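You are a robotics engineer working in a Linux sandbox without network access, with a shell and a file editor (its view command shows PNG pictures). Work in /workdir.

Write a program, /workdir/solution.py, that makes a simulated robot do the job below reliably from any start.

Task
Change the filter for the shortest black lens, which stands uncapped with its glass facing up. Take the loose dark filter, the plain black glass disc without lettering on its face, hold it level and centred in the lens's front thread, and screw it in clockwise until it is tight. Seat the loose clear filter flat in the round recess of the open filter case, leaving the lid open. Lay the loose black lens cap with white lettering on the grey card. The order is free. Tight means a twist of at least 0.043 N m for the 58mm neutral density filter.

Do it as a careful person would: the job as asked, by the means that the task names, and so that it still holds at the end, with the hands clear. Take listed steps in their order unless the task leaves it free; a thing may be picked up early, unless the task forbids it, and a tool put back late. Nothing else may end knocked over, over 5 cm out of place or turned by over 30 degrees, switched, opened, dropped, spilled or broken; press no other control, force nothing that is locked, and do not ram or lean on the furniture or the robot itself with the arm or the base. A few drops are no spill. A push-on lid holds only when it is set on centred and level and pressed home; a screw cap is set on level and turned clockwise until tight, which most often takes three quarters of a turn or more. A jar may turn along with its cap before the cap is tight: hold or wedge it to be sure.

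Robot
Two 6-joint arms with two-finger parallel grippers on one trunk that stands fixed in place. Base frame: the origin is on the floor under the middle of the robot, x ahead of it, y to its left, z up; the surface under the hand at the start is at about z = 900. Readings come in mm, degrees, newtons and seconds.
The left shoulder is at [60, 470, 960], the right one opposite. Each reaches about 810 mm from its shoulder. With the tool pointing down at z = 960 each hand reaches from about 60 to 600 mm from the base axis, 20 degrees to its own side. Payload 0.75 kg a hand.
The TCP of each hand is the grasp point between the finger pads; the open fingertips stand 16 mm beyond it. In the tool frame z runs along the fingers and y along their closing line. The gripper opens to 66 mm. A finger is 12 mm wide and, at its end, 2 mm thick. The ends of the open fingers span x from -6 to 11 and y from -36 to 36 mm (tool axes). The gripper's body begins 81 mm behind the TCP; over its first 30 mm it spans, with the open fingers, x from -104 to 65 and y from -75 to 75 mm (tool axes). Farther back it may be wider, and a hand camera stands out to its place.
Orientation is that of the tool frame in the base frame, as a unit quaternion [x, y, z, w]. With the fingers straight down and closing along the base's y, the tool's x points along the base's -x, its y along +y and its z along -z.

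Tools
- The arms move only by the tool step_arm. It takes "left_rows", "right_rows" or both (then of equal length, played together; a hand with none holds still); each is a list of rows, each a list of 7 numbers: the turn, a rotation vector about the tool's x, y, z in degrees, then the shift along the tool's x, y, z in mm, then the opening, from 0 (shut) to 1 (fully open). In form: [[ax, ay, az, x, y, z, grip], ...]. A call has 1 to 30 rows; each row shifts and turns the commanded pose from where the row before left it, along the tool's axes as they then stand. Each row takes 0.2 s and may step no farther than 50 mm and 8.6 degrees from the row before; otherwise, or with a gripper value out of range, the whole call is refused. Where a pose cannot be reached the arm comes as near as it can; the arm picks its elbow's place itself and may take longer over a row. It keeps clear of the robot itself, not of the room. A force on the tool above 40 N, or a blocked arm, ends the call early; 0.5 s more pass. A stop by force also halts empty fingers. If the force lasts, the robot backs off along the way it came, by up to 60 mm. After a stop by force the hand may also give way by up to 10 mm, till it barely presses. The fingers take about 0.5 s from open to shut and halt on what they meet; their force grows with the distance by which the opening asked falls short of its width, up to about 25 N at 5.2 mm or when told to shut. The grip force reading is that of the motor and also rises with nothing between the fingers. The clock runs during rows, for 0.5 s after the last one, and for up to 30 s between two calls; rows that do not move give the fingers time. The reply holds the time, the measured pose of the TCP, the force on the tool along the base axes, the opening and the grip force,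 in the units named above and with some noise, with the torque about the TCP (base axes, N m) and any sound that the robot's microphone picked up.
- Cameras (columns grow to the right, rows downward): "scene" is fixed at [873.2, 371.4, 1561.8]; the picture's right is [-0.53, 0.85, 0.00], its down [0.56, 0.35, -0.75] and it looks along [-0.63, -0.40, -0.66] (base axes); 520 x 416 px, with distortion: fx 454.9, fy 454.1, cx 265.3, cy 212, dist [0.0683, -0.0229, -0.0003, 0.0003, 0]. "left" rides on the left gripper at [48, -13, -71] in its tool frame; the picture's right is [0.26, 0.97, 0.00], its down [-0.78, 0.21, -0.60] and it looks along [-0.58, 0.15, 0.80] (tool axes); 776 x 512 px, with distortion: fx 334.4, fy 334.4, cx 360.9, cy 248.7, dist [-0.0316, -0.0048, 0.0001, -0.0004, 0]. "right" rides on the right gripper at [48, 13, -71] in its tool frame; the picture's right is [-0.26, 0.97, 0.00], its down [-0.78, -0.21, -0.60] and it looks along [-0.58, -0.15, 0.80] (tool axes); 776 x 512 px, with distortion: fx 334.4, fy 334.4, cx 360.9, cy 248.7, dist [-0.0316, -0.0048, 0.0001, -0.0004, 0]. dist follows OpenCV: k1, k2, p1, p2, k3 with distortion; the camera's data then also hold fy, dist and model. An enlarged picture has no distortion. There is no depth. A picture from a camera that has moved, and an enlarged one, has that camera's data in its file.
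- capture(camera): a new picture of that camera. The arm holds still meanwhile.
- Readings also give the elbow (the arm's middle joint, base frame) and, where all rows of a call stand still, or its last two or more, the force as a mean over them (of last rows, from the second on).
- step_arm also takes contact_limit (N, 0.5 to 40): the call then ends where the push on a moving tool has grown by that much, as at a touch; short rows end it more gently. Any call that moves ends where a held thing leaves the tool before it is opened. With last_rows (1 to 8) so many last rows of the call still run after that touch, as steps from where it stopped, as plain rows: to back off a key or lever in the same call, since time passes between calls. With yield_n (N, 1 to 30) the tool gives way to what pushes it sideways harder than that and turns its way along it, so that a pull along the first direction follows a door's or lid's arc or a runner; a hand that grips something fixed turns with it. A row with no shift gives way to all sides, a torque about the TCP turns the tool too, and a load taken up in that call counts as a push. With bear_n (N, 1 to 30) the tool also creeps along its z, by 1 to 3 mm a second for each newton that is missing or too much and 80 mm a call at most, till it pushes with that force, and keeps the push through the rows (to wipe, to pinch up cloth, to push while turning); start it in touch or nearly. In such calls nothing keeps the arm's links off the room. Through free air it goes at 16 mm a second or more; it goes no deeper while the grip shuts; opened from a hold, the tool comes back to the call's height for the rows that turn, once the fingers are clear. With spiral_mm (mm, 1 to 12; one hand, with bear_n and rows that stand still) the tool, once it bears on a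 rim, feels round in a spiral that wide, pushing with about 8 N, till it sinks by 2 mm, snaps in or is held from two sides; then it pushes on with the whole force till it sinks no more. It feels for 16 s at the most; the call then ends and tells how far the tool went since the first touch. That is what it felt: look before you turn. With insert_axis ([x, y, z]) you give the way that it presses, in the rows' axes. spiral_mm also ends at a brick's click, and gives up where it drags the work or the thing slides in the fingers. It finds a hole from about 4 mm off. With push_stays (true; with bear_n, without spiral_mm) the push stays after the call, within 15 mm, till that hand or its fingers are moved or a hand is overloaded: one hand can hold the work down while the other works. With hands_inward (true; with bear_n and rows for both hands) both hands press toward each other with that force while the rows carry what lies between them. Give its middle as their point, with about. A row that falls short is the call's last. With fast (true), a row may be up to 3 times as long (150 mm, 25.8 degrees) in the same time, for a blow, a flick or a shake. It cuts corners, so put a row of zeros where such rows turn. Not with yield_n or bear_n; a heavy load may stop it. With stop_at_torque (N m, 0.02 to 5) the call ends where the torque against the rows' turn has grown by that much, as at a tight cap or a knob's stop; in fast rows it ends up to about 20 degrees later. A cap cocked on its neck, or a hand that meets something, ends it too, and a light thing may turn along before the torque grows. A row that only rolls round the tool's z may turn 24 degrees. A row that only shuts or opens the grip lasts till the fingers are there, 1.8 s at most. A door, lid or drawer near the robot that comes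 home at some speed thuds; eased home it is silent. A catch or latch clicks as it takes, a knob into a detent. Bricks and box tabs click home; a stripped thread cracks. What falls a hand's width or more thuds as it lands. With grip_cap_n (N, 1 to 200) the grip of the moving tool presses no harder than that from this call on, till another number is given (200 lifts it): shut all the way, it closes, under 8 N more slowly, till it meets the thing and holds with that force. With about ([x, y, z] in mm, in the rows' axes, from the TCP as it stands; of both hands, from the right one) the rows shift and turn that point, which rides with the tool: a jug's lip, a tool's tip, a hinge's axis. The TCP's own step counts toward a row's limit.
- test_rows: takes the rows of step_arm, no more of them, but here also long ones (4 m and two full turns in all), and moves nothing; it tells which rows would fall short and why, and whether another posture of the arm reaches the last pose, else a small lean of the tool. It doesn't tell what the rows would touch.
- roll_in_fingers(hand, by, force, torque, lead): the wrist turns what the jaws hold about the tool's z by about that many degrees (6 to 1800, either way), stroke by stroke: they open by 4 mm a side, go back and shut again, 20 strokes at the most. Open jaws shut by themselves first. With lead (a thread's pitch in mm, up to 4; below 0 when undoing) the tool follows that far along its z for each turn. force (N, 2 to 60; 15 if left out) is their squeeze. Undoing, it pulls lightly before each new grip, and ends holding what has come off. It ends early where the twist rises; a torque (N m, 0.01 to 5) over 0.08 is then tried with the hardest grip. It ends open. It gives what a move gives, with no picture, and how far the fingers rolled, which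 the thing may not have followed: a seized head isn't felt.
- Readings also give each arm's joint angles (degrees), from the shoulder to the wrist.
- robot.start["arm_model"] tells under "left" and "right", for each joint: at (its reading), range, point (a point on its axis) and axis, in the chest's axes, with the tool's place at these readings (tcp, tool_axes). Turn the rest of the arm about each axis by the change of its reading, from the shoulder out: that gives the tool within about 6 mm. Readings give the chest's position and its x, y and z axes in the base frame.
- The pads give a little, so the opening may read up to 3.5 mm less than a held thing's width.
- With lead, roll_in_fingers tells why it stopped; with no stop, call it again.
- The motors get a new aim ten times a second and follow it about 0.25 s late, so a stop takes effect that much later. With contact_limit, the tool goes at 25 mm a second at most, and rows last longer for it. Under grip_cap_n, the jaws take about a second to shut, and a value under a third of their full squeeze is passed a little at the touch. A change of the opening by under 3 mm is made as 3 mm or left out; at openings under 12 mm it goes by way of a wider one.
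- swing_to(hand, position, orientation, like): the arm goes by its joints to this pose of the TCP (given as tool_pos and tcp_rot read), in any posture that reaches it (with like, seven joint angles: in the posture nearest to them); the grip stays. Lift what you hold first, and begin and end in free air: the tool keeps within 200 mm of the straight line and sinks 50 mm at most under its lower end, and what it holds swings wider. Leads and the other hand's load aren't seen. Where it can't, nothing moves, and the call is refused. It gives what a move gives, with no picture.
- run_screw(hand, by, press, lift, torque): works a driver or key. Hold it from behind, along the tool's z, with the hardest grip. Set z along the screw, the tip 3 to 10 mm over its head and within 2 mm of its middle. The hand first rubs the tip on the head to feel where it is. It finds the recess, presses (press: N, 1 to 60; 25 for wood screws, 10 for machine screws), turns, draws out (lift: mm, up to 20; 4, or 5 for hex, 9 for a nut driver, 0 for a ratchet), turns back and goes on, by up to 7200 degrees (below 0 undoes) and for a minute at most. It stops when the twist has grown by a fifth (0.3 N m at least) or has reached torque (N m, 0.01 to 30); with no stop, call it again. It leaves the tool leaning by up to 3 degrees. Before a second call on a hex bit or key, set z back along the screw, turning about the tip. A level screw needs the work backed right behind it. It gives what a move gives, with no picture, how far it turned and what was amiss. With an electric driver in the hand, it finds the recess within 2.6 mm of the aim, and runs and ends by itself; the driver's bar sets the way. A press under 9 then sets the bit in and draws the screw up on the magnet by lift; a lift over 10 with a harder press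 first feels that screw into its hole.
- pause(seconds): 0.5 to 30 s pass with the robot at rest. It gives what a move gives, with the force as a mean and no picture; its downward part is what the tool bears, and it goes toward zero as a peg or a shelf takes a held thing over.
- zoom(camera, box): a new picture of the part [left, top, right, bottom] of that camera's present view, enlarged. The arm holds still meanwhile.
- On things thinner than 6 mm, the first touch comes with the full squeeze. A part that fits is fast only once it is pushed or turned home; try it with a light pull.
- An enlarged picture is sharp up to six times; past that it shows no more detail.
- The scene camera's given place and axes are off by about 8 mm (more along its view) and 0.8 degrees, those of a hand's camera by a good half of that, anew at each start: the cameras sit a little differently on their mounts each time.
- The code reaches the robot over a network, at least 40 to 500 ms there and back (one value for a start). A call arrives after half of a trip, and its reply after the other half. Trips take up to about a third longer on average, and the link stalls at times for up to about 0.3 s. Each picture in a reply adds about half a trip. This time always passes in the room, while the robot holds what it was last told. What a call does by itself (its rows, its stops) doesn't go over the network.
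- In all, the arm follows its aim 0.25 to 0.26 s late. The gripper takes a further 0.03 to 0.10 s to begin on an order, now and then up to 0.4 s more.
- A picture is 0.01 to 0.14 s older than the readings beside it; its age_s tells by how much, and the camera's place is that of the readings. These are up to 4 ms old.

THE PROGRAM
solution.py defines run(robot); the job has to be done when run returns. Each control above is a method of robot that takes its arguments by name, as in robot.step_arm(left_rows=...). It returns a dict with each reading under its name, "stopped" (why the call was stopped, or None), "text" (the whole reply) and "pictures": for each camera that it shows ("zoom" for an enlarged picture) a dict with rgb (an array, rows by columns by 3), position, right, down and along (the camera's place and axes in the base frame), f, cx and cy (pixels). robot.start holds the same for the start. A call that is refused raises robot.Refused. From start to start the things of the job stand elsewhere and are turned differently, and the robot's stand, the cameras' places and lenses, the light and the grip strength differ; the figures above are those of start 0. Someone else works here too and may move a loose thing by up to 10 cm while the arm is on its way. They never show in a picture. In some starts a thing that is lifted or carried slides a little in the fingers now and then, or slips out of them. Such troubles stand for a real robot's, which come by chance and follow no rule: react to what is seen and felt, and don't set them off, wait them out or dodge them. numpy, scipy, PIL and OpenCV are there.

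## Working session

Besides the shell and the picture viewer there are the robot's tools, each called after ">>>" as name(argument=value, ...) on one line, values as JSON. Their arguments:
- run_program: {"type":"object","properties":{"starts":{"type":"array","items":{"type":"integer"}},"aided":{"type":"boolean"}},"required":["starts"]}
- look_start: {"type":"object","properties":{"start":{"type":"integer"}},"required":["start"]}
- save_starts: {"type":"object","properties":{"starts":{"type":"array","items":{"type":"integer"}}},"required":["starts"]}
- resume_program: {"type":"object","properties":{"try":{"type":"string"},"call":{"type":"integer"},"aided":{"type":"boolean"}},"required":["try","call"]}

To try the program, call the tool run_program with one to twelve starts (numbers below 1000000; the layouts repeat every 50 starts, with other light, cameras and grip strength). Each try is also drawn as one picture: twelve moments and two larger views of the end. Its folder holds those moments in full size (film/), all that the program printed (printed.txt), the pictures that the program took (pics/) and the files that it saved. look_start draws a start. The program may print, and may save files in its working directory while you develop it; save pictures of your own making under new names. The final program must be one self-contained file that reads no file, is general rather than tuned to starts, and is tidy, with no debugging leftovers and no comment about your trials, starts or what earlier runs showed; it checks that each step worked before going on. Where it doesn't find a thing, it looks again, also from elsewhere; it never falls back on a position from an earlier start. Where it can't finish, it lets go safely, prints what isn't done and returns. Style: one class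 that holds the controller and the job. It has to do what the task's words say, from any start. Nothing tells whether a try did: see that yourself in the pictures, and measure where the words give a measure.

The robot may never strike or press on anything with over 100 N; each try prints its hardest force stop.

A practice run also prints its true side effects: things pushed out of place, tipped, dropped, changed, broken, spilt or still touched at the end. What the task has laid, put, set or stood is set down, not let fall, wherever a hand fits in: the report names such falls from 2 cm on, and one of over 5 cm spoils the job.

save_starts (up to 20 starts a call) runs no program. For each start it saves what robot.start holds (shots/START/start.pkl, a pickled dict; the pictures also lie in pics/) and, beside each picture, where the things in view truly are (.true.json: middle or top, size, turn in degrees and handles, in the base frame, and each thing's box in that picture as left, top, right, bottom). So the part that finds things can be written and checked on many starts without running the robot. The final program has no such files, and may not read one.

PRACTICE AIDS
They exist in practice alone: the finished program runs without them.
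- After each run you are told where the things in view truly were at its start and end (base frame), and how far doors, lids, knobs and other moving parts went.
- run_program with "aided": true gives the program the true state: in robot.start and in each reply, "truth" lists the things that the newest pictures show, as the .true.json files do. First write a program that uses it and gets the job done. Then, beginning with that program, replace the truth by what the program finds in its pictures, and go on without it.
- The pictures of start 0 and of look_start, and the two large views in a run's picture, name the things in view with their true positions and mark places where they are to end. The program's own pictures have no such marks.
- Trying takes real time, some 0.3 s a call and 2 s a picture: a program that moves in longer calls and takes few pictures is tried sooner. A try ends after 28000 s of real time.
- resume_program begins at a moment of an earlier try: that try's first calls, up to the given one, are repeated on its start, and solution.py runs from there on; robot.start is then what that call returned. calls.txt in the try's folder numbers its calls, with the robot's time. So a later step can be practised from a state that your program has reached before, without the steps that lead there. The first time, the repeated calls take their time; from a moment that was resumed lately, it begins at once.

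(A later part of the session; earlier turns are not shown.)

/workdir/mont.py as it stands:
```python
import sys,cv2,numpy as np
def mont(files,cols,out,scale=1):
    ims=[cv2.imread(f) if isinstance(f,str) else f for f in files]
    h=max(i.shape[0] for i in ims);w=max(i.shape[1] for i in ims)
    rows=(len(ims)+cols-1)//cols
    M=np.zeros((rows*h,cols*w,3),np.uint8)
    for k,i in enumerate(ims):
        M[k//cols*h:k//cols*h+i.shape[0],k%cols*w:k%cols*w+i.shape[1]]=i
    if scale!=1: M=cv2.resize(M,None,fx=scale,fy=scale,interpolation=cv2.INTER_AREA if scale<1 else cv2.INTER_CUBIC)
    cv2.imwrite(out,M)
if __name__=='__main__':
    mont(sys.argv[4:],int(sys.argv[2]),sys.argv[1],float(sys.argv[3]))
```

View /workdir/v/a.png

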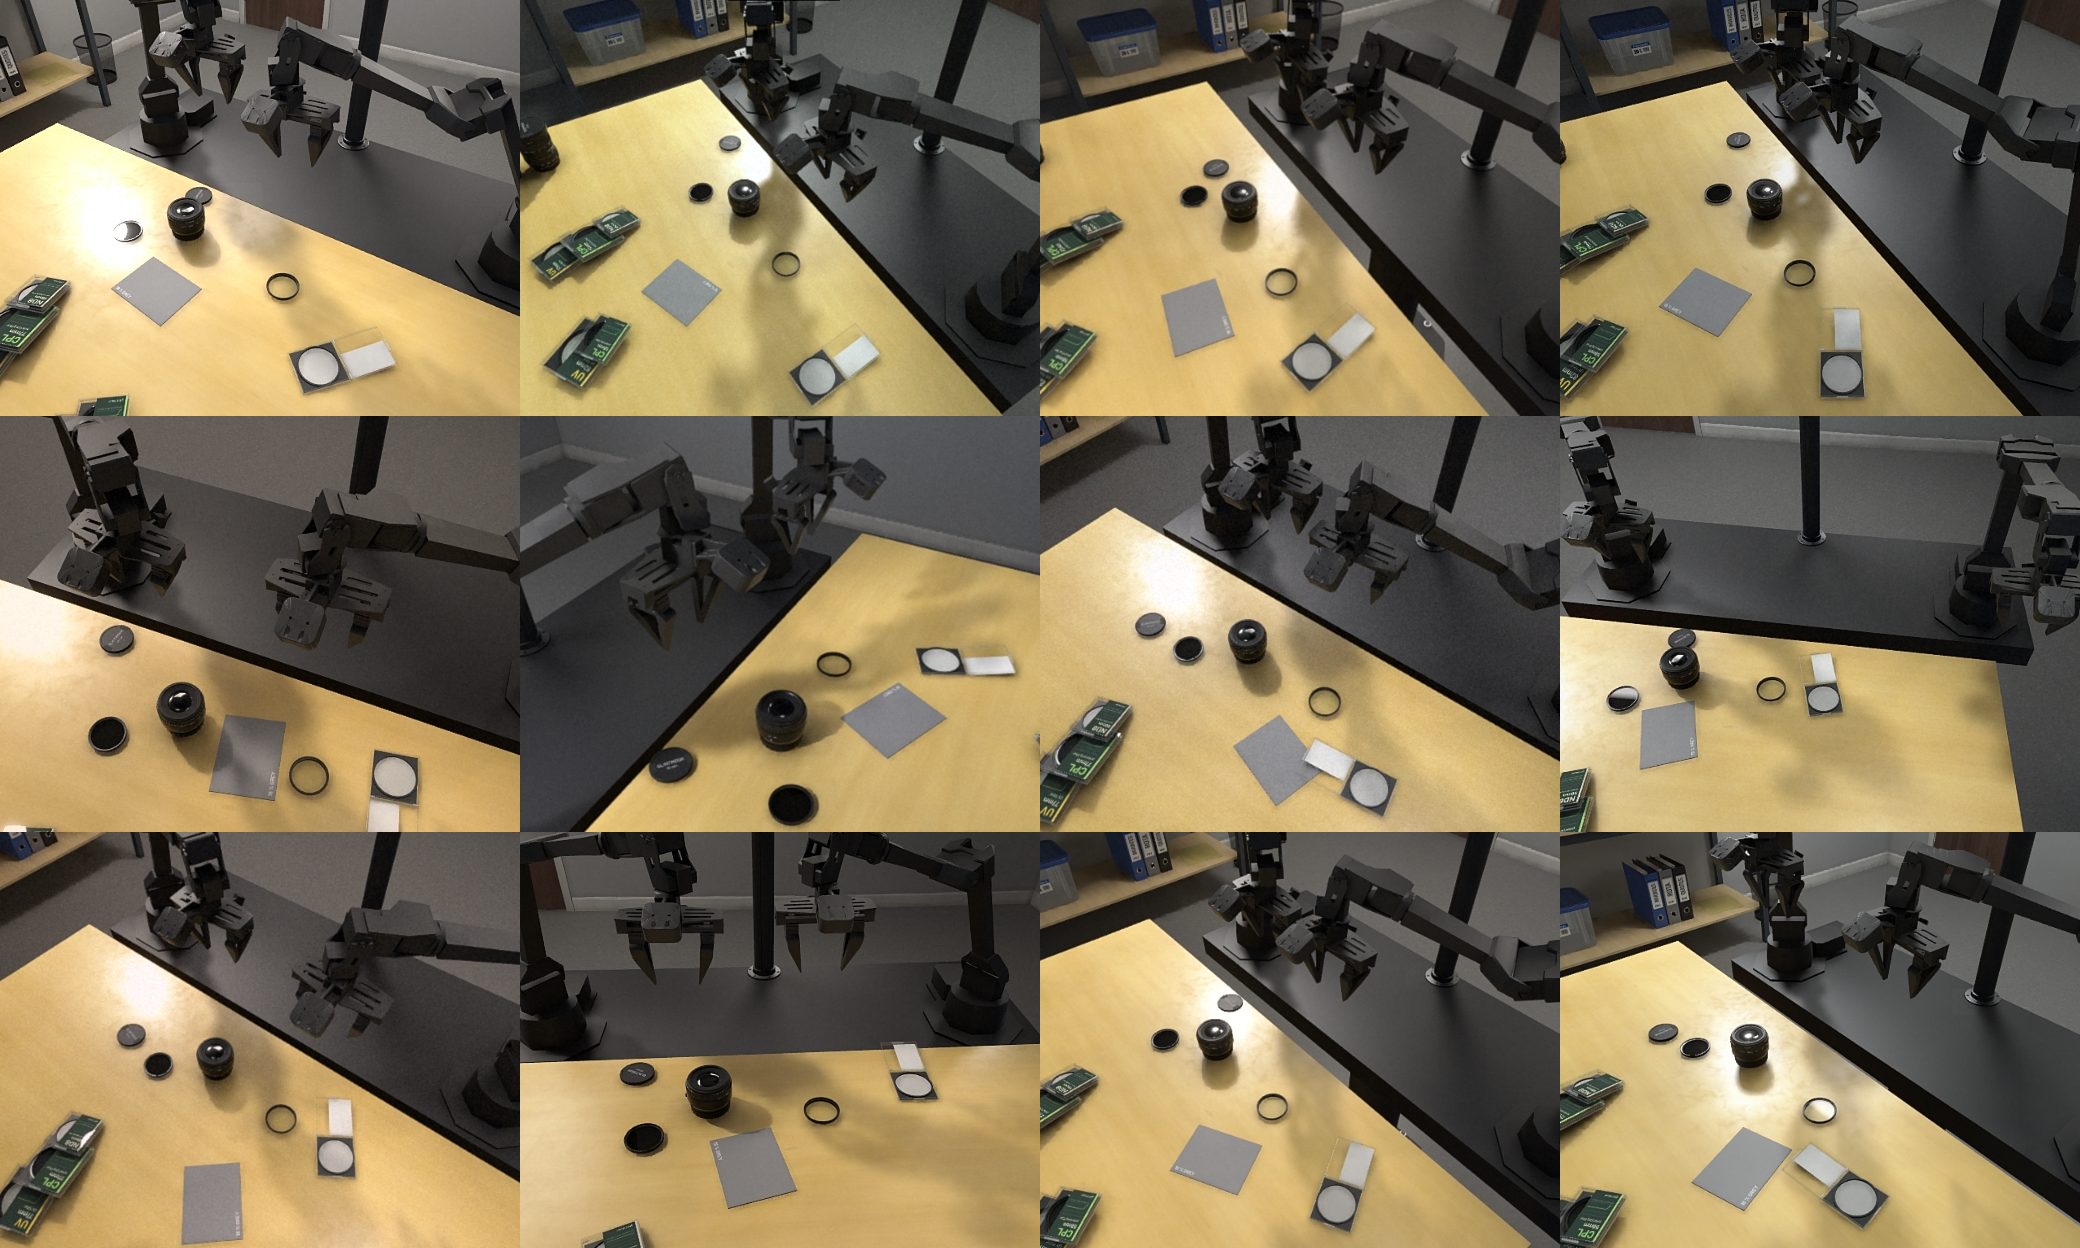

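```bash
cd /workdir; cat > tab.py <<'E'
import json,pickle,glob,numpy as np
def truth(s):
    th={}
    for c in ['scene','left','right']:
        for t in json.load(open(f'shots/{s}/pics/000_{c}.true.json'))['things']:
            if 'top' in t: th[t['name']+' top']=t
            else: th.setdefault(t['name'],t)
    return th
if __name__=='__main__':
  names=set()
  for s in range(60):
    th=truth(s); names|=set(th)
    f=lambda n: ('%4d %4d'%tuple(th[n]['centre'][:2]) if n in th else '   ?    ?')
    y=lambda n: ('%4d'%th[n]['yaw'] if n in th else '   ?')
    print('%2d'%s,'lens',f('standard prime lens'),'nd',f('58mm neutral density filter'),'cap',f('standard prime front cap'),'card',f('plastic grey card'),y('plastic grey card'),'uv',f('58mm UV filter'),'case',f('58mm UV filter case'),y('58mm UV filter case'),th['standard prime lens']['foot_top_z'])
  print(names)
E
python3 tab.py;  python3 mont.py v/a.png 6 0.65 $(for i in $(seq 12 47); do echo shots/$i/pics/000_scene.png; done)
```

```text
 0 lens  380 -120 nd  450 -220 cap  284 -168 card  530  -71   84 uv  405  121 case  511  247 -131 [908.0, 963.0]
 1 lens  380  -20 nd  450 -120 cap  306 -247 card  597  111  -69 uv  385  171 case  462  399  -87 [908.0, 963.0]
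 2 lens  430  -70 nd  500 -170 cap  422 -235 card  603  124  -97 uv  443  137 case  473  300  -77 [908.0, 963.0]
 3 lens  380  -20 nd  450 -120 cap  331 -284 card  574  137  121 uv  401  170 case  439  380  -30 [908.0, 963.0]
 4 lens  380 -120 nd  450 -220 cap  283 -305 card  399    2 -166 uv  396  100 case  348  220  101 [908.0, 963.0]
 5 lens  380  -20 nd  450 -120 cap  272 -144 card  514   94 -114 uv  383  161 case  539  259  117 [908.0, 963.0]
 6 lens  380 -120 nd  450 -220 cap  451 -327 card  522   65 -106 uv  386   68 case  473  218   10 [908.0, 963.0]
 7 lens  430 -170 nd  500 -270 cap  326 -211 card  563 -152 -158 uv  437   18 case  446  128  -73 [908.0, 963.0]
 8 lens  380  -20 nd  450 -120 cap  430 -222 card  592  153 -138 uv  396  156 case  396  279  -55 [908.0, 963.0]
 9 lens  380 -120 nd  450 -220 cap  290 -253 card  513  -56   13 uv  407   65 case  352  237  -91 [908.0, 963.0]
10 lens  430 -120 nd  500 -220 cap  325 -225 card  575   98  118 uv  435   77 case  474  298  -61 [908.0, 963.0]
11 lens  430 -120 nd  500 -220 cap  525 -309 card  592   94 -161 uv  424   84 case  500  255   10 [908.0, 963.0]
12 lens  380 -120 nd  450 -220 cap  280 -238 card  530  -56 -155 uv  372   83 case  490  115   23 [908.0, 963.0]
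13 lens  380  -20 nd  450 -120 cap  386 -198 card  576  122  109 uv  388  173 case  381  304 -108 [908.0, 963.0]
14 lens  380  -70 nd  450 -170 cap  331 -345 card  509  -28 -161 uv  376  163 case  515  309   44 [908.0, 963.0]
15 lens  380 -120 nd  450 -220 cap  326 -294 card  533   85   57 uv  394   91 case  400  251  -83 [908.0, 963.0]
16 lens  380  -20 nd  450 -120 cap  346 -166 card  564  137  -51 uv  402  174 case  494  301 -169 [908.0, 963.0]
17 lens  380  -20 nd  450 -120 cap  336 -186 card  591   81  -24 uv  378  174 case  486  255 -131 [908.0, 963.0]
18 lens  380 -120 nd  450 -220 cap  301 -319 card  528   52  -63 uv  378   55 case  311  267  114 [908.0, 963.0]
19 lens  380  -20 nd  450 -120 cap  445 -260 card  564  111 -148 uv  378  170 case  490  327  -44 [908.0, 963.0]
20 lens  380 -120 nd  450 -220 cap  399 -315 card  557   91   19 uv  402   88 case  572  235 -119 [908.0, 963.0]
21 lens  380 -120 nd  450 -220 cap  279 -216 card  526  -44  -78 uv  385  129 case  412  274 -160 [908.0, 963.0]
22 lens  380  -20 nd  450 -120 cap  363 -140 card  534   40  -72 uv  397  191 case  543  233 -175 [908.0, 963.0]
23 lens  380  -70 nd  450 -170 cap  310 -169 card  532   90  178 uv  384  129 case  368  299  121 [908.0, 963.0]
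24 lens  380  -20 nd  450 -120 cap  399 -208 card  563  109  -30 uv  372  189 case  433  385  -48 [908.0, 963.0]
25 lens  380  -70 nd  450 -170 cap  299 -298 card  541  -31  126 uv  407  134 case  477  399  122 [908.0, 963.0]
26 lens  380  -20 nd  450 -120 cap  411 -261 card  576  178   10 uv  396  170 case  339  349  112 [908.0, 963.0]
27 lens  380  -20 nd  450 -120 cap  302 -126 card  616  138  178 uv  395  182 case  452  383   50 [908.0, 963.0]
28 lens  380 -220 nd  450 -320 cap  272 -339 card  615  -93  161 uv  408    0 case  414  268   66 [908.0, 963.0]
29 lens  380 -120 nd  450 -220 cap  423 -287 card  515   77  -51 uv  385   56 case  468  271  -31 [908.0, 963.0]
30 lens  380  -20 nd  450 -120 cap  338 -227 card  589  105  -78 uv  405  209 case  533  285  134 [908.0, 963.0]
31 lens  380 -220 nd  450 -320 cap  378 -321 card  594 -107  120 uv  372    7 case    ?    ?    ? [908.0, 963.0]
32 lens  380  -20 nd  450 -120 cap  427 -192 card  580  146  -32 uv  387  201 case  359  360    7 [908.0, 963.0]
33 lens  380 -170 nd  450 -270 cap  326 -268 card  556 -128 -143 uv  384   45 case  412  237  167 [908.0, 963.0]
34 lens  380  -20 nd  450 -120 cap  420 -256 card  528  129  -57 uv  372  211 case  473  355 -130 [908.0, 963.0]
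35 lens  380 -120 nd  450 -220 cap  271 -143 card  559   61  -39 uv  378   55 case  396  318  -28 [908.0, 963.0]
36 lens  380  -20 nd  450 -120 cap  379 -252 card  600  127   65 uv  373  201 case  496  343  -43 [908.0, 963.0]
37 lens  380 -120 nd  450 -220 cap  270 -344 card  533  -72 -162 uv  403   77 case  469  303 -119 [908.0, 963.0]
38 lens  430  -70 nd  500 -170 cap  325  -76 card  619  119 -137 uv  423  136 case  550  263   24 [908.0, 963.0]
39 lens  380 -120 nd  450 -220 cap  375 -224 card  535  -65   49 uv  408  113 case  430  346 -130 [908.0, 963.0]
40 lens  380 -120 nd  450 -220 cap  282 -199 card  565   48   14 uv  405   72 case  486  345   77 [908.0, 963.0]
41 lens  380  -70 nd  450 -170 cap  438 -313 card  553   42  152 uv  376  158 case  396  303   32 [908.0, 963.0]
42 lens  430 -170 nd  500 -270 cap  335 -272 card  566  -95   91 uv  431   18 case  540  270  -72 [908.0, 963.0]
43 lens  380  -20 nd  450 -120 cap  458 -202 card  593   91  134 uv  377  230 case  542  392 -112 [908.0, 963.0]
44 lens  380   80 nd  450  -20 cap  289 -141 card  613  160   13 uv  372  279 case  381  446  -39 [908.0, 963.0]
45 lens  380  -70 nd  450 -170 cap  380 -157 card  532   96   -2 uv  377  159 case  495  265   -6 [908.0, 963.0]
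46 lens  380 -120 nd  450 -220 cap  305 -316 card  540   29 -180 uv  394   74 case  354  288  114 [908.0, 963.0]
47 lens  380 -120 nd  450 -220 cap  353 -225 card  500  -41 -112 uv  372  105 case  496  100   66 [908.0, 963.0]
48 lens  380 -220 nd  450 -320 cap  319 -326 card  609 -143   93 uv  378   24 case  353  195  135 [908.0, 963.0]
49 lens  380 -120 nd  450 -220 cap  367 -271 card  551   72 -169 uv  402  118 case  461  309 -128 [908.0, 963.0]
50 lens  380 -120 nd  450 -220 cap  284 -168 card  530  -71   84 uv  405  121 case  511  247 -131 [908.0, 963.0]
51 lens  380  -20 nd  450 -120 cap  306 -247 card  597  111  -69 uv  385  171 case  462  399  -87 [908.0, 963.0]
52 lens  430  -70 nd  500 -170 cap  422 -235 card  603  124  -97 uv  443  137 case  473  300  -77 [908.0, 963.0]
53 lens  380  -20 nd  450 -120 cap  331 -284 card  574  137  121 uv  401  170 case  439  380  -30 [908.0, 963.0]
54 lens  380 -120 nd  450 -220 cap  283 -305 card  399    2 -166 uv  396  100 case  348  220  101 [908.0, 963.0]
55 lens  380  -20 nd  450 -120 cap  272 -144 card  514   94 -114 uv  383  161 case  539  259  117 [908.0, 963.0]
56 lens  380 -120 nd  450 -220 cap  451 -327 card  522   65 -106 uv  386   68 case  473  218   10 [908.0, 963.0]
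57 lens  430 -170 nd  500 -270 cap  326 -211 card  563 -152 -158 uv  437   18 case  446  128  -73 [908.0, 963.0]
58 lens  380  -20 nd  450 -120 cap  430 -222 card  592  153 -138 uv  396  156 case  396  279  -55 [908.0, 963.0]
59 lens  380 -120 nd  450 -220 cap  290 -253 card  513  -56   13 uv  407   65 case  352  237  -91 [908.0, 963.0]
{'standard lens focus ring', 'plastic grey card', '77mm polarizing filter case', '58mm UV filter case top', '58mm neutral density filter case lid', '58mm UV filter case', 'standard prime lens', '77mm polarizer ring', '58mm neutral density filter case', 'standard prime front cap', 'standard prime focus switch', '77mm polarizing filter case lid', '58mm UV filter', '58mm UV filter case lid', 'standard prime rear cap', '58mm neutral density filter', '77mm polarizing filter'}
```

View /workdir/v/a.png

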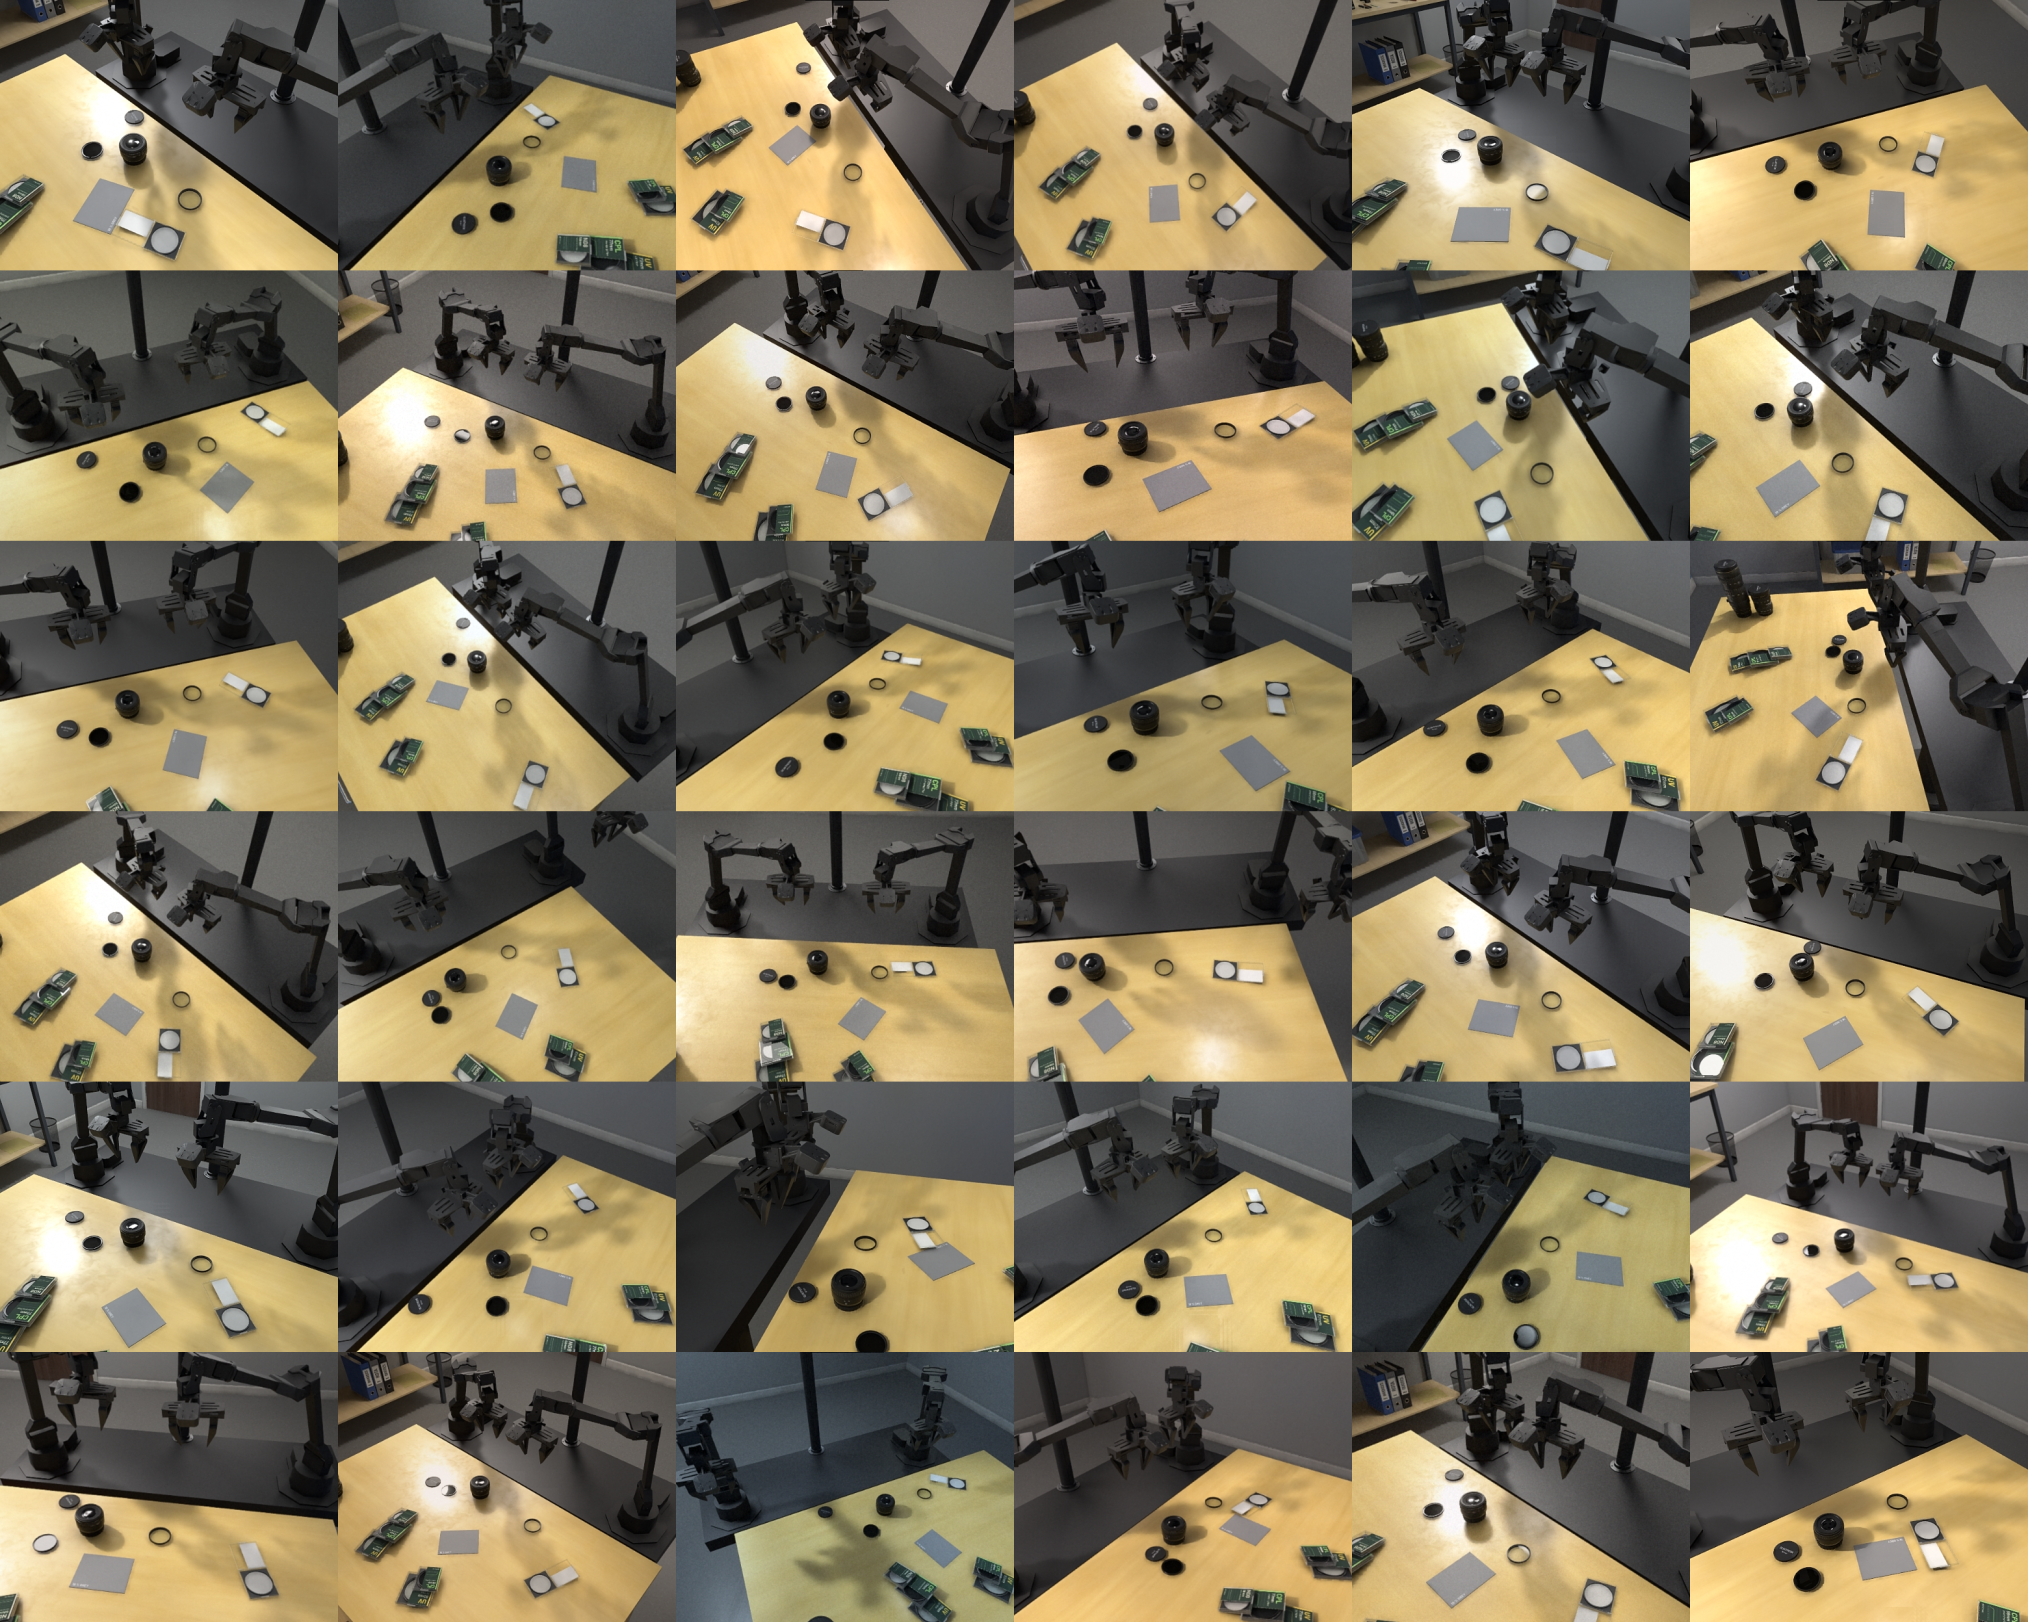

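```bash
cd /workdir; cat > solution.py <<'E'
import numpy as np, pickle
from scipy.spatial.transform import Rotation as Rot
DOWN=np.array([[-1,0,0],[0,1,0],[0,0,-1.]])
def run(robot):
    log=[]
    last=dict(robot.start)
    T={t['name']:t for t in robot.start['truth'] if 'centre' in t}
    print([k for k in dir(robot) if not k.startswith('_')])
    def pose(h): return np.array(last[h+'_tool_pos']),Rot.from_quat(last[h+'_tcp_rot']).as_matrix()
    cmd={h:pose(h) for h in ('left','right')}
    def rec(r,name):
        last.update(r); log.append((name,r)); return r
    def move(h,p,R,g=1,**k):
        p0,R0=cmd[h]; p=np.array(p,float)
        rv=Rot.from_matrix(R0.T@R).as_rotvec(degrees=True)
        n=int(max(1,np.ceil(np.linalg.norm(p-p0)/25),np.ceil(np.linalg.norm(rv)/8)))
        rows=[];Rk=R0
        for i in range(n):
            rows.append(list(rv/n)+list(Rk.T@(p-p0)/n)+[g]); Rk=Rk@Rot.from_rotvec(rv/n,degrees=True).as_matrix()
        rows+=[[0]*6+[g]]*2
        r=rec(robot.step_arm(**{h+'_rows':[[float(x) for x in w] for w in rows]},**k),'move')
        cmd[h]=(p,R)
        q,Q=pose(h)
        print('move',h,p.round(1),'err',(q-p).round(1),Rot.from_matrix(Q@R.T).as_rotvec(degrees=True).round(2),'F',r[h+'_wrist_force'],r['time_s'],list(r['pictures']),r['stopped'])
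        return r
    nd=np.array(T['58mm neutral density filter']['centre']);ln=np.array(T['standard prime lens']['centre'])
    r=move('right',nd+[0,0,150],DOWN); print(r['text']); print(r.keys()); print(r.get('truth'))
    r=rec(robot.capture(camera='right'),'cap'); print(r['text'])
    move('right',nd+[0,0,80],DOWN); rec(robot.capture(camera='right'),'cap')
    move('right',nd+[0,0,45],DOWN); rec(robot.capture(camera='right'),'cap')
    r=rec(robot.zoom(camera='right',box=[250,130,500,330]),'zoom'); print(r['text'],{k:(v.shape if k=='rgb' else v) for k,v in r['pictures']['zoom'].items()})
    move('right',nd+[0,0,130],DOWN)
    move('right',ln+[0,0,100],DOWN); rec(robot.capture(camera='right'),'cap')
    move('right',ln+[0,0,70],DOWN); rec(robot.capture(camera='right'),'cap')
    r=rec(robot.zoom(camera='right',box=[230,110,520,360]),'zoom')
    r=rec(robot.zoom(camera='scene',box=[140,130,260,250]),'zoom')
    move('right',ln+[0,-100,170],DOWN,g=0); rec(robot.capture(camera='right'),'cap')
    cs=np.array(T['58mm UV filter case']['centre']);uv=np.array(T['58mm UV filter']['centre'])
    move('left',uv+[0,0,50],DOWN); rec(robot.capture(camera='left'),'cap')
    move('left',cs+[0,0,60],DOWN); rec(robot.capture(camera='left'),'cap')
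    r=rec(robot.zoom(camera='left',box=[230,110,520,360]),'zoom')
    r=rec(robot.zoom(camera='scene',box=[280,310,400,410]),'zoom')
    pickle.dump(log,open('log.pkl','wb'))
E
```

```text
(no output)
```

>>> run_program(starts=[0], aided=true)

```text
start 0: the program ran to its end; ended at 21 s after 22 calls; force stops 0; side effects: none; picture: runs/004_start0/film.png
truly, at the start (base frame, mm): standard prime lens middle [380.0, -120.0, 936.0], turned -90.0 degrees; 58mm UV filter middle [405.0, 121.0, 903.0], turned 66.0 degrees; 58mm UV filter case top [511.0, 247.0, 903.0], turned -131.0 degrees; standard prime front cap middle [284.0, -168.0, 904.0], turned -169.0 degrees; plastic grey card middle [530.0, -71.0, 901.0], turned 84.0 degrees; standard lens focus ring middle [380.0, -120.0, 949.0], turned to 0.0 degrees (shut 0.0, open 110.0); standard prime rear cap middle [380.0, -120.0, 907.0], turned -90.0 degrees; 58mm neutral density filter middle [450.0, -220.0, 903.0], turned -90.0 degrees; 58mm UV filter case lid middle [451.0, 298.0, 905.0], turned to 175.0 degrees (shut 0.0, open 175.0); 58mm UV filter case middle [511.0, 247.0, 904.0], turned -131.0 degrees
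truly, at the end (base frame, mm): standard prime lens middle [380.0, -120.0, 936.0], turned -90.0 degrees; 58mm UV filter middle [405.0, 121.0, 903.0], turned 66.0 degrees; 58mm UV filter case top [511.0, 247.0, 903.0], turned -131.0 degrees; standard prime front cap middle [284.0, -168.0, 904.0], turned -169.0 degrees; plastic grey card middle [530.0, -71.0, 901.0], turned 84.0 degrees; 58mm UV filter case middle [511.0, 247.0, 904.0], turned -131.0 degrees; 58mm UV filter case lid middle [451.0, 298.0, 905.0], turned to 175.0 degrees (shut 0.0, open 175.0); standard prime focus switch middle [385.0, -158.0, 931.0], slid to 0.0 (shut 0.0, open 4.0); standard lens focus ring middle [380.0, -120.0, 949.0], turned to 0.0 degrees (shut 0.0, open 110.0); 58mm neutral density filter middle [450.0, -220.0, 903.0], turned -90.0 degrees; standard prime rear cap middle [380.0, -120.0, 907.0], turned -90.0 degrees; 58mm neutral density filter case lid middle [650.0, -227.0, 922.0], turned to -0.0 degrees (shut 0.0, open 175.0); 58mm polarizing filter case lid middle [757.0, 38.0, 926.0], turned to -0.0 degrees (shut 0.0, open 175.0); 58mm polarizer ring middle [757.0, 37.0, 923.0], turned to 0.0 degrees (shut 0.0, open 360.0); 58mm polarizing filter middle [757.0, 37.0, 919.0], turned -28.0 degrees; 58mm polarizing filter case middle [757.0, 37.0, 917.0], turned -53.0 degrees
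truly, parts that move: standard lens focus ring turns from 0 (shut) to 110 (open) degrees: 0 at the start, 0 to 0 on the way, 0 at the end; 58mm UV filter case lid turns from 0 (shut) to 175 (open) degrees: 175 at the start, 175 to 175 on the way, 175 at the end; 58mm neutral density filter case lid turns from 0 (shut) to 175 (open) degrees: -0 at the start, -0 to -0 on the way, -0 at the end; 77mm polarizing filter case lid turns from 0 (shut) to 175 (open) degrees: -0 at the start, -0 to -0 on the way, -0 at the end; 77mm polarizer ring turns from 0 (shut) to 360 (open) degrees: -0 at the start, -0 to -0 on the way, -0 at the end; standard prime focus switch slides from 0 (shut) to 4 (open) mm: 0 at the start, 0 to 0 on the way, 0 at the end; 77mm UV filter case lid turns from 0 (shut) to 175 (open) degrees: -0 at the start, -0 to -0 on the way, -0 at the end; 58mm polarizer ring turns from 0 (shut) to 360 (open) degrees: 0 at the start, 0 to 0 on the way, 0 at the end
16.0, -239.0, 907.0], 'now': -0.0, 'shut_open': [0.0, 175.0]}, {'name': '58mm neutral density filter case', 'centre': [652.0, -227.0, 913.0], 'size': [71.0, 78.0, 7.0], 'yaw': -71.0, 'tilt': 15, 'foot_top_z': [900.0, 927.0]}, {'name': '77mm polarizing filter case lid', 'centre': [711.0, -205.0, 923.0], 'handles': [[757.0, -189.0, 931.0]], 'moves': 'turns', 'axis': [0.33, -0.95, 0.0], 'pivot': [667.0, -220.0, 907.0], 'now': -0.0, 'shut_open': [0.0, 175.0]}, {'name': '77mm polarizer ring', 'centre': [711.0, -205.0, 920.0], 'handles': [[711.0, -205.0, 920.0]], 'moves': 'turns', 'axis': [-0.21, -0.07, 0.98], 'pivot': [711.0, -205.0, 919.0], 'now': -0.0, 'shut_open': [0.0, 360.0]}, {'name': '77mm polarizing filter', 'centre': [712.0, -205.0, 916.0], 'size': [79.0, 79.0, 5.0], 'yaw': -56.0, 'tilt': 13, 'foot_top_z':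 [903.0, 929.0]}, {'name': '77mm polarizing filter case', 'centre': [713.0, -205.0, 914.0], 'size': [90.0, 97.0, 7.0], 'yaw': -71.0, 'tilt': 13, 'foot_top_z': [900.0, 928.0]}, {'name': '58mm UV filter case lid', 'centre': [451.0, 298.0, 905.0], 'handles': [[422.0, 324.0, 911.0]], 'moves': 'turns', 'axis': [-0.65, -0.76, 0.0], 'pivot': [482.0, 272.0, 907.0], 'now': 175.0, 'shut_open': [0.0, 175.0]}, {'name': '58mm UV filter case', 'centre': [511.0, 247.0, 904.0], 'size': [71.0, 78.0, 7.0], 'yaw': -131.0, 'tilt': 0, 'foot_top_z': [900.0, 907.0]}]
taken
move right [ 450. -220.  983.] err [ 0.5 -0.3  5.1] [ 0.46 -0.23  0.11] F [3.6, 1.3, 6.6] 4.8 [] None
move right [ 450. -220.  948.] err [1.  0.  6.1] [ 0.46 -0.23  0.  ] F [1.8, 0.3, 5.8] 6.3 [] None
2.54 times; it has an f, cx and cy of its own {'position': array([ 400.9, -207.6, 1025.7]), 'right': array([0.2561, 0.9666, 0.0087]), 'down': array([ 0.7733, -0.2103,  0.5981]), 'along': array([ 0.58  , -0.1464, -0.8014]), 'f': 849.6, 'cx': 351.2, 'cy': 304.8, 'age_s': 0.019, 'rgb': (513, 776, 3)}
move right [ 450. -220. 1033.] err [ -0.4   0.5 -13.5] [-0.69  1.72  0.23] F [-2.2, -1.7, -8.4] 8.5 [] None
move right [ 380. -120. 1036.] err [-0.8 -1.6  2.3] [0.23 0.11 0.23] F [-14.2, -15.1, -8.9] 10.5 [] None
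move right [ 380. -120. 1006.] err [ 0.  -1.   3.4] [0.46 0.   0.11] F [4.1, 3.5, 6.4] 12.1 [] None
move right [ 380. -220. 1106.] err [  1.7   1.6 -11.8] [-0.69  1.6   0.11] F [1.1, 1.2, -8.2] 14.8 [] None
move left [405. 121. 953.] err [-0.1 -1.   8.4] [-0.8  -0.34 -0.23] F [3.1, -4.0, 6.5] 17.8 [] None
move left [511. 247. 964.] err [-2.5 -0.1  2.5] [-0.69  0.23 -0.23] F [-22.4, 9.5, -6.4] 20.3 [] None
```

```bash
cd /workdir; ls -R runs/004_start0 | head -60; cut -c1-600 runs/004_start0/printed.txt; cat runs/004_start0/calls.txt | cut -c1-200
```

```text
runs/004_start0:
calls.txt
film
film.png
log.pkl
pics
printed.txt
solution.py

runs/004_start0/film:
00_0s.png
01_0s.png
02_6s.png
03_6s.png
04_6s.png
05_12s.png
06_12s.png
07_18s.png
08_18s.png
09_18s.png
10_21s.png
11_21s.png

runs/004_start0/pics:
000_left.json
000_left.png
000_right.json
000_right.png
000_scene.json
000_scene.png
002_right.json
002_right.png
004_right.json
004_right.png
007_right.json
007_right.png
008_zoom.json
008_zoom.png
011_right.json
011_right.png
014_right.json
014_right.png
015_zoom.json
015_zoom.png
016_zoom.json
016_zoom.png
018_right.json
018_right.png
021_left.json
021_left.png
023_left.json
023_left.png
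024_zoom.json
024_zoom.png
025_zoom.json
025_zoom.png
['Refused', 'start']
move right [ 450. -220. 1053.] err [-3.  -1.7  1.2] [0.   0.46 0.23] F [-16.2, -9.5, -6.5] 3.0 [] None
time_s: 3.0
left_tool_pos: [283.7, 62.4, 1112.9]
left_tcp_rot: [0.001, 1.0, 0.006, -0.004]
left_wrist_force: [4.1, -6.1, 6.8]
left_mean force: [3.81, -7.08, 5.85]
left_moment: [0.31, 0.2, -0.03]
left_finger_gap: 66.0
left_grip_force: 0.0
left_joint angles: [61.2, 27.1, 0.0, 40.8, 0.0, 112.9, 61.1]
left_elbow: [150.9, 303.9, 1199.9]
right_tool_pos: [447.0, -221.7, 1054.2]
right_tcp_rot: [-0.002, 1.0, 0.0, -0.004]
right_wrist_force: [-16.2, -9.5, -6.5]
right_mean force: [-15.95, -10.0, -6.87]
right_moment: [-0.28, 0.26, -0.07]
right_finger_gap: 66.0
right_grip_force: 0.0
right_joint angles: [32.6, 21.0, 0.0, 62.2, 0.3, 97.2, 32.3]
right_elbow: [198.1, -381.9, 1219.0]
right joints allow a turn about the tool's z of: [140.0, -200.0]
chest position: [-0.0, -0.1, 960.1]
chest axes: [[1.0, 0.0, 0.0], [0.0, 1.0, 0.0], [0.0, 0.0, 1.0]]
dict_keys(['stopped', 'text', 'time_s', 'left_tool_pos', 'left_tcp_rot', 'left_wrist_force', 'left_mean force', 'left_moment', 'left_finger_gap', 'left_grip_force', 'left_joint angles', 'left_elbow', 'right_tool_pos', 'right_tcp_rot', 'right_wrist_force', 'right_mean force', 'right_moment', 'right_finger_gap', 'right_grip_force', 'right_joint angles', 'right_elbow', "right joints allow a turn about the tool's z of", 'chest position', 'chest axes', 'truth', 'pictures'])
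[{'name': 'standard prime lens', 'centre': [380.0, -120.0, 936.0], 'size': [74.0, 74.0, 55.0], 'yaw': -90.0, 'tilt': 0, 'foot_top_z': [908.0, 963.0]}, {'name': '58mm UV filter', 'centre': [405.0, 121.0, 903.0], 'size': [60.0, 60.0, 7.0], 'yaw': 66.0, 'tilt': 0, 'foot_top_z': [900.0, 907.0]}, {'name': '58mm UV filter case', 'top': [511.0, 247.0, 903.0], 'size': [67.0, 74.0], 'yaw': -131.0}, {'name': 'standard prime front cap', 'centre': [284.0, -168.0, 904.0], 'size': [60.0, 60.0, 8.0], 'yaw': -169.0, 'tilt': 0, 'foot_top_z': [900.0, 908.0]}, {'name': 'plastic grey card', 'centre': [530.0, -71.
taken
move right [ 450. -220.  983.] err [ 0.5 -0.3  5.1] [ 0.46 -0.23  0.11] F [3.6, 1.3, 6.6] 4.8 [] None
move right [ 450. -220.  948.] err [1.  0.  6.1] [ 0.46 -0.23  0.  ] F [1.8, 0.3, 5.8] 6.3 [] None
2.54 times; it has an f, cx and cy of its own {'position': array([ 400.9, -207.6, 1025.7]), 'right': array([0.2561, 0.9666, 0.0087]), 'down': array([ 0.7733, -0.2103,  0.5981]), 'along': array([ 0.58  , -0.1464, -0.8014]), 'f': 849.6, 'cx': 351.2, 'cy': 304.8, 'age_s': 0.019, 'rgb': (513, 776, 3)}
move right [ 450. -220. 1033.] err [ -0.4   0.5 -13.5] [-0.69  1.72  0.23] F [-2.2, -1.7, -8.4] 8.5 [] None
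move right [ 380. -120. 1036.] err [-0.8 -1.6  2.3] [0.23 0.11 0.23] F [-14.2, -15.1, -8.9] 10.5 [] None
move right [ 380. -120. 1006.] err [ 0.  -1.   3.4] [0.46 0.   0.11] F [4.1, 3.5, 6.4] 12.1 [] None
move right [ 380. -220. 1106.] err [  1.7   1.6 -11.8] [-0.69  1.6   0.11] F [1.1, 1.2, -8.2] 14.8 [] None
move left [405. 121. 953.] err [-0.1 -1.   8.4] [-0.8  -0.34 -0.23] F [3.1, -4.0, 6.5] 17.8 [] None
move left [511. 247. 964.] err [-2.5 -0.1  2.5] [-0.69  0.23 -0.23] F [-22.4, 9.5, -6.4] 20.3 [] None
1 3.0 s step_arm
2 3.1 s capture
3 4.8 s step_arm
4 4.9 s capture
5 6.3 s step_arm
6 6.5 s capture
7 6.6 s zoom
8 8.5 s step_arm
9 10.5 s step_arm
10 10.6 s capture
11 12.1 s step_arm
12 12.2 s capture
13 12.3 s zoom
14 12.5 s zoom
15 14.8 s step_arm
16 14.9 s capture
17 17.8 s step_arm
18 17.9 s capture
19 20.3 s step_arm
20 20.4 s capture
21 20.6 s zoom
22 20.8 s zoom
```

```bash
cd /workdir; P=runs/004_start0/pics; python3 mont.py v/a.png 2 1 $P/004_right.png $P/007_right.png $P/008_zoom.png $P/011_right.png $P/014_right.png $P/015_zoom.png;  python3 mont.py v/b.png 2 1 $P/016_zoom.png $P/018_right.png $P/021_left.png $P/023_left.png $P/024_zoom.png $P/025_zoom.png
```

```text
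(no output)
```

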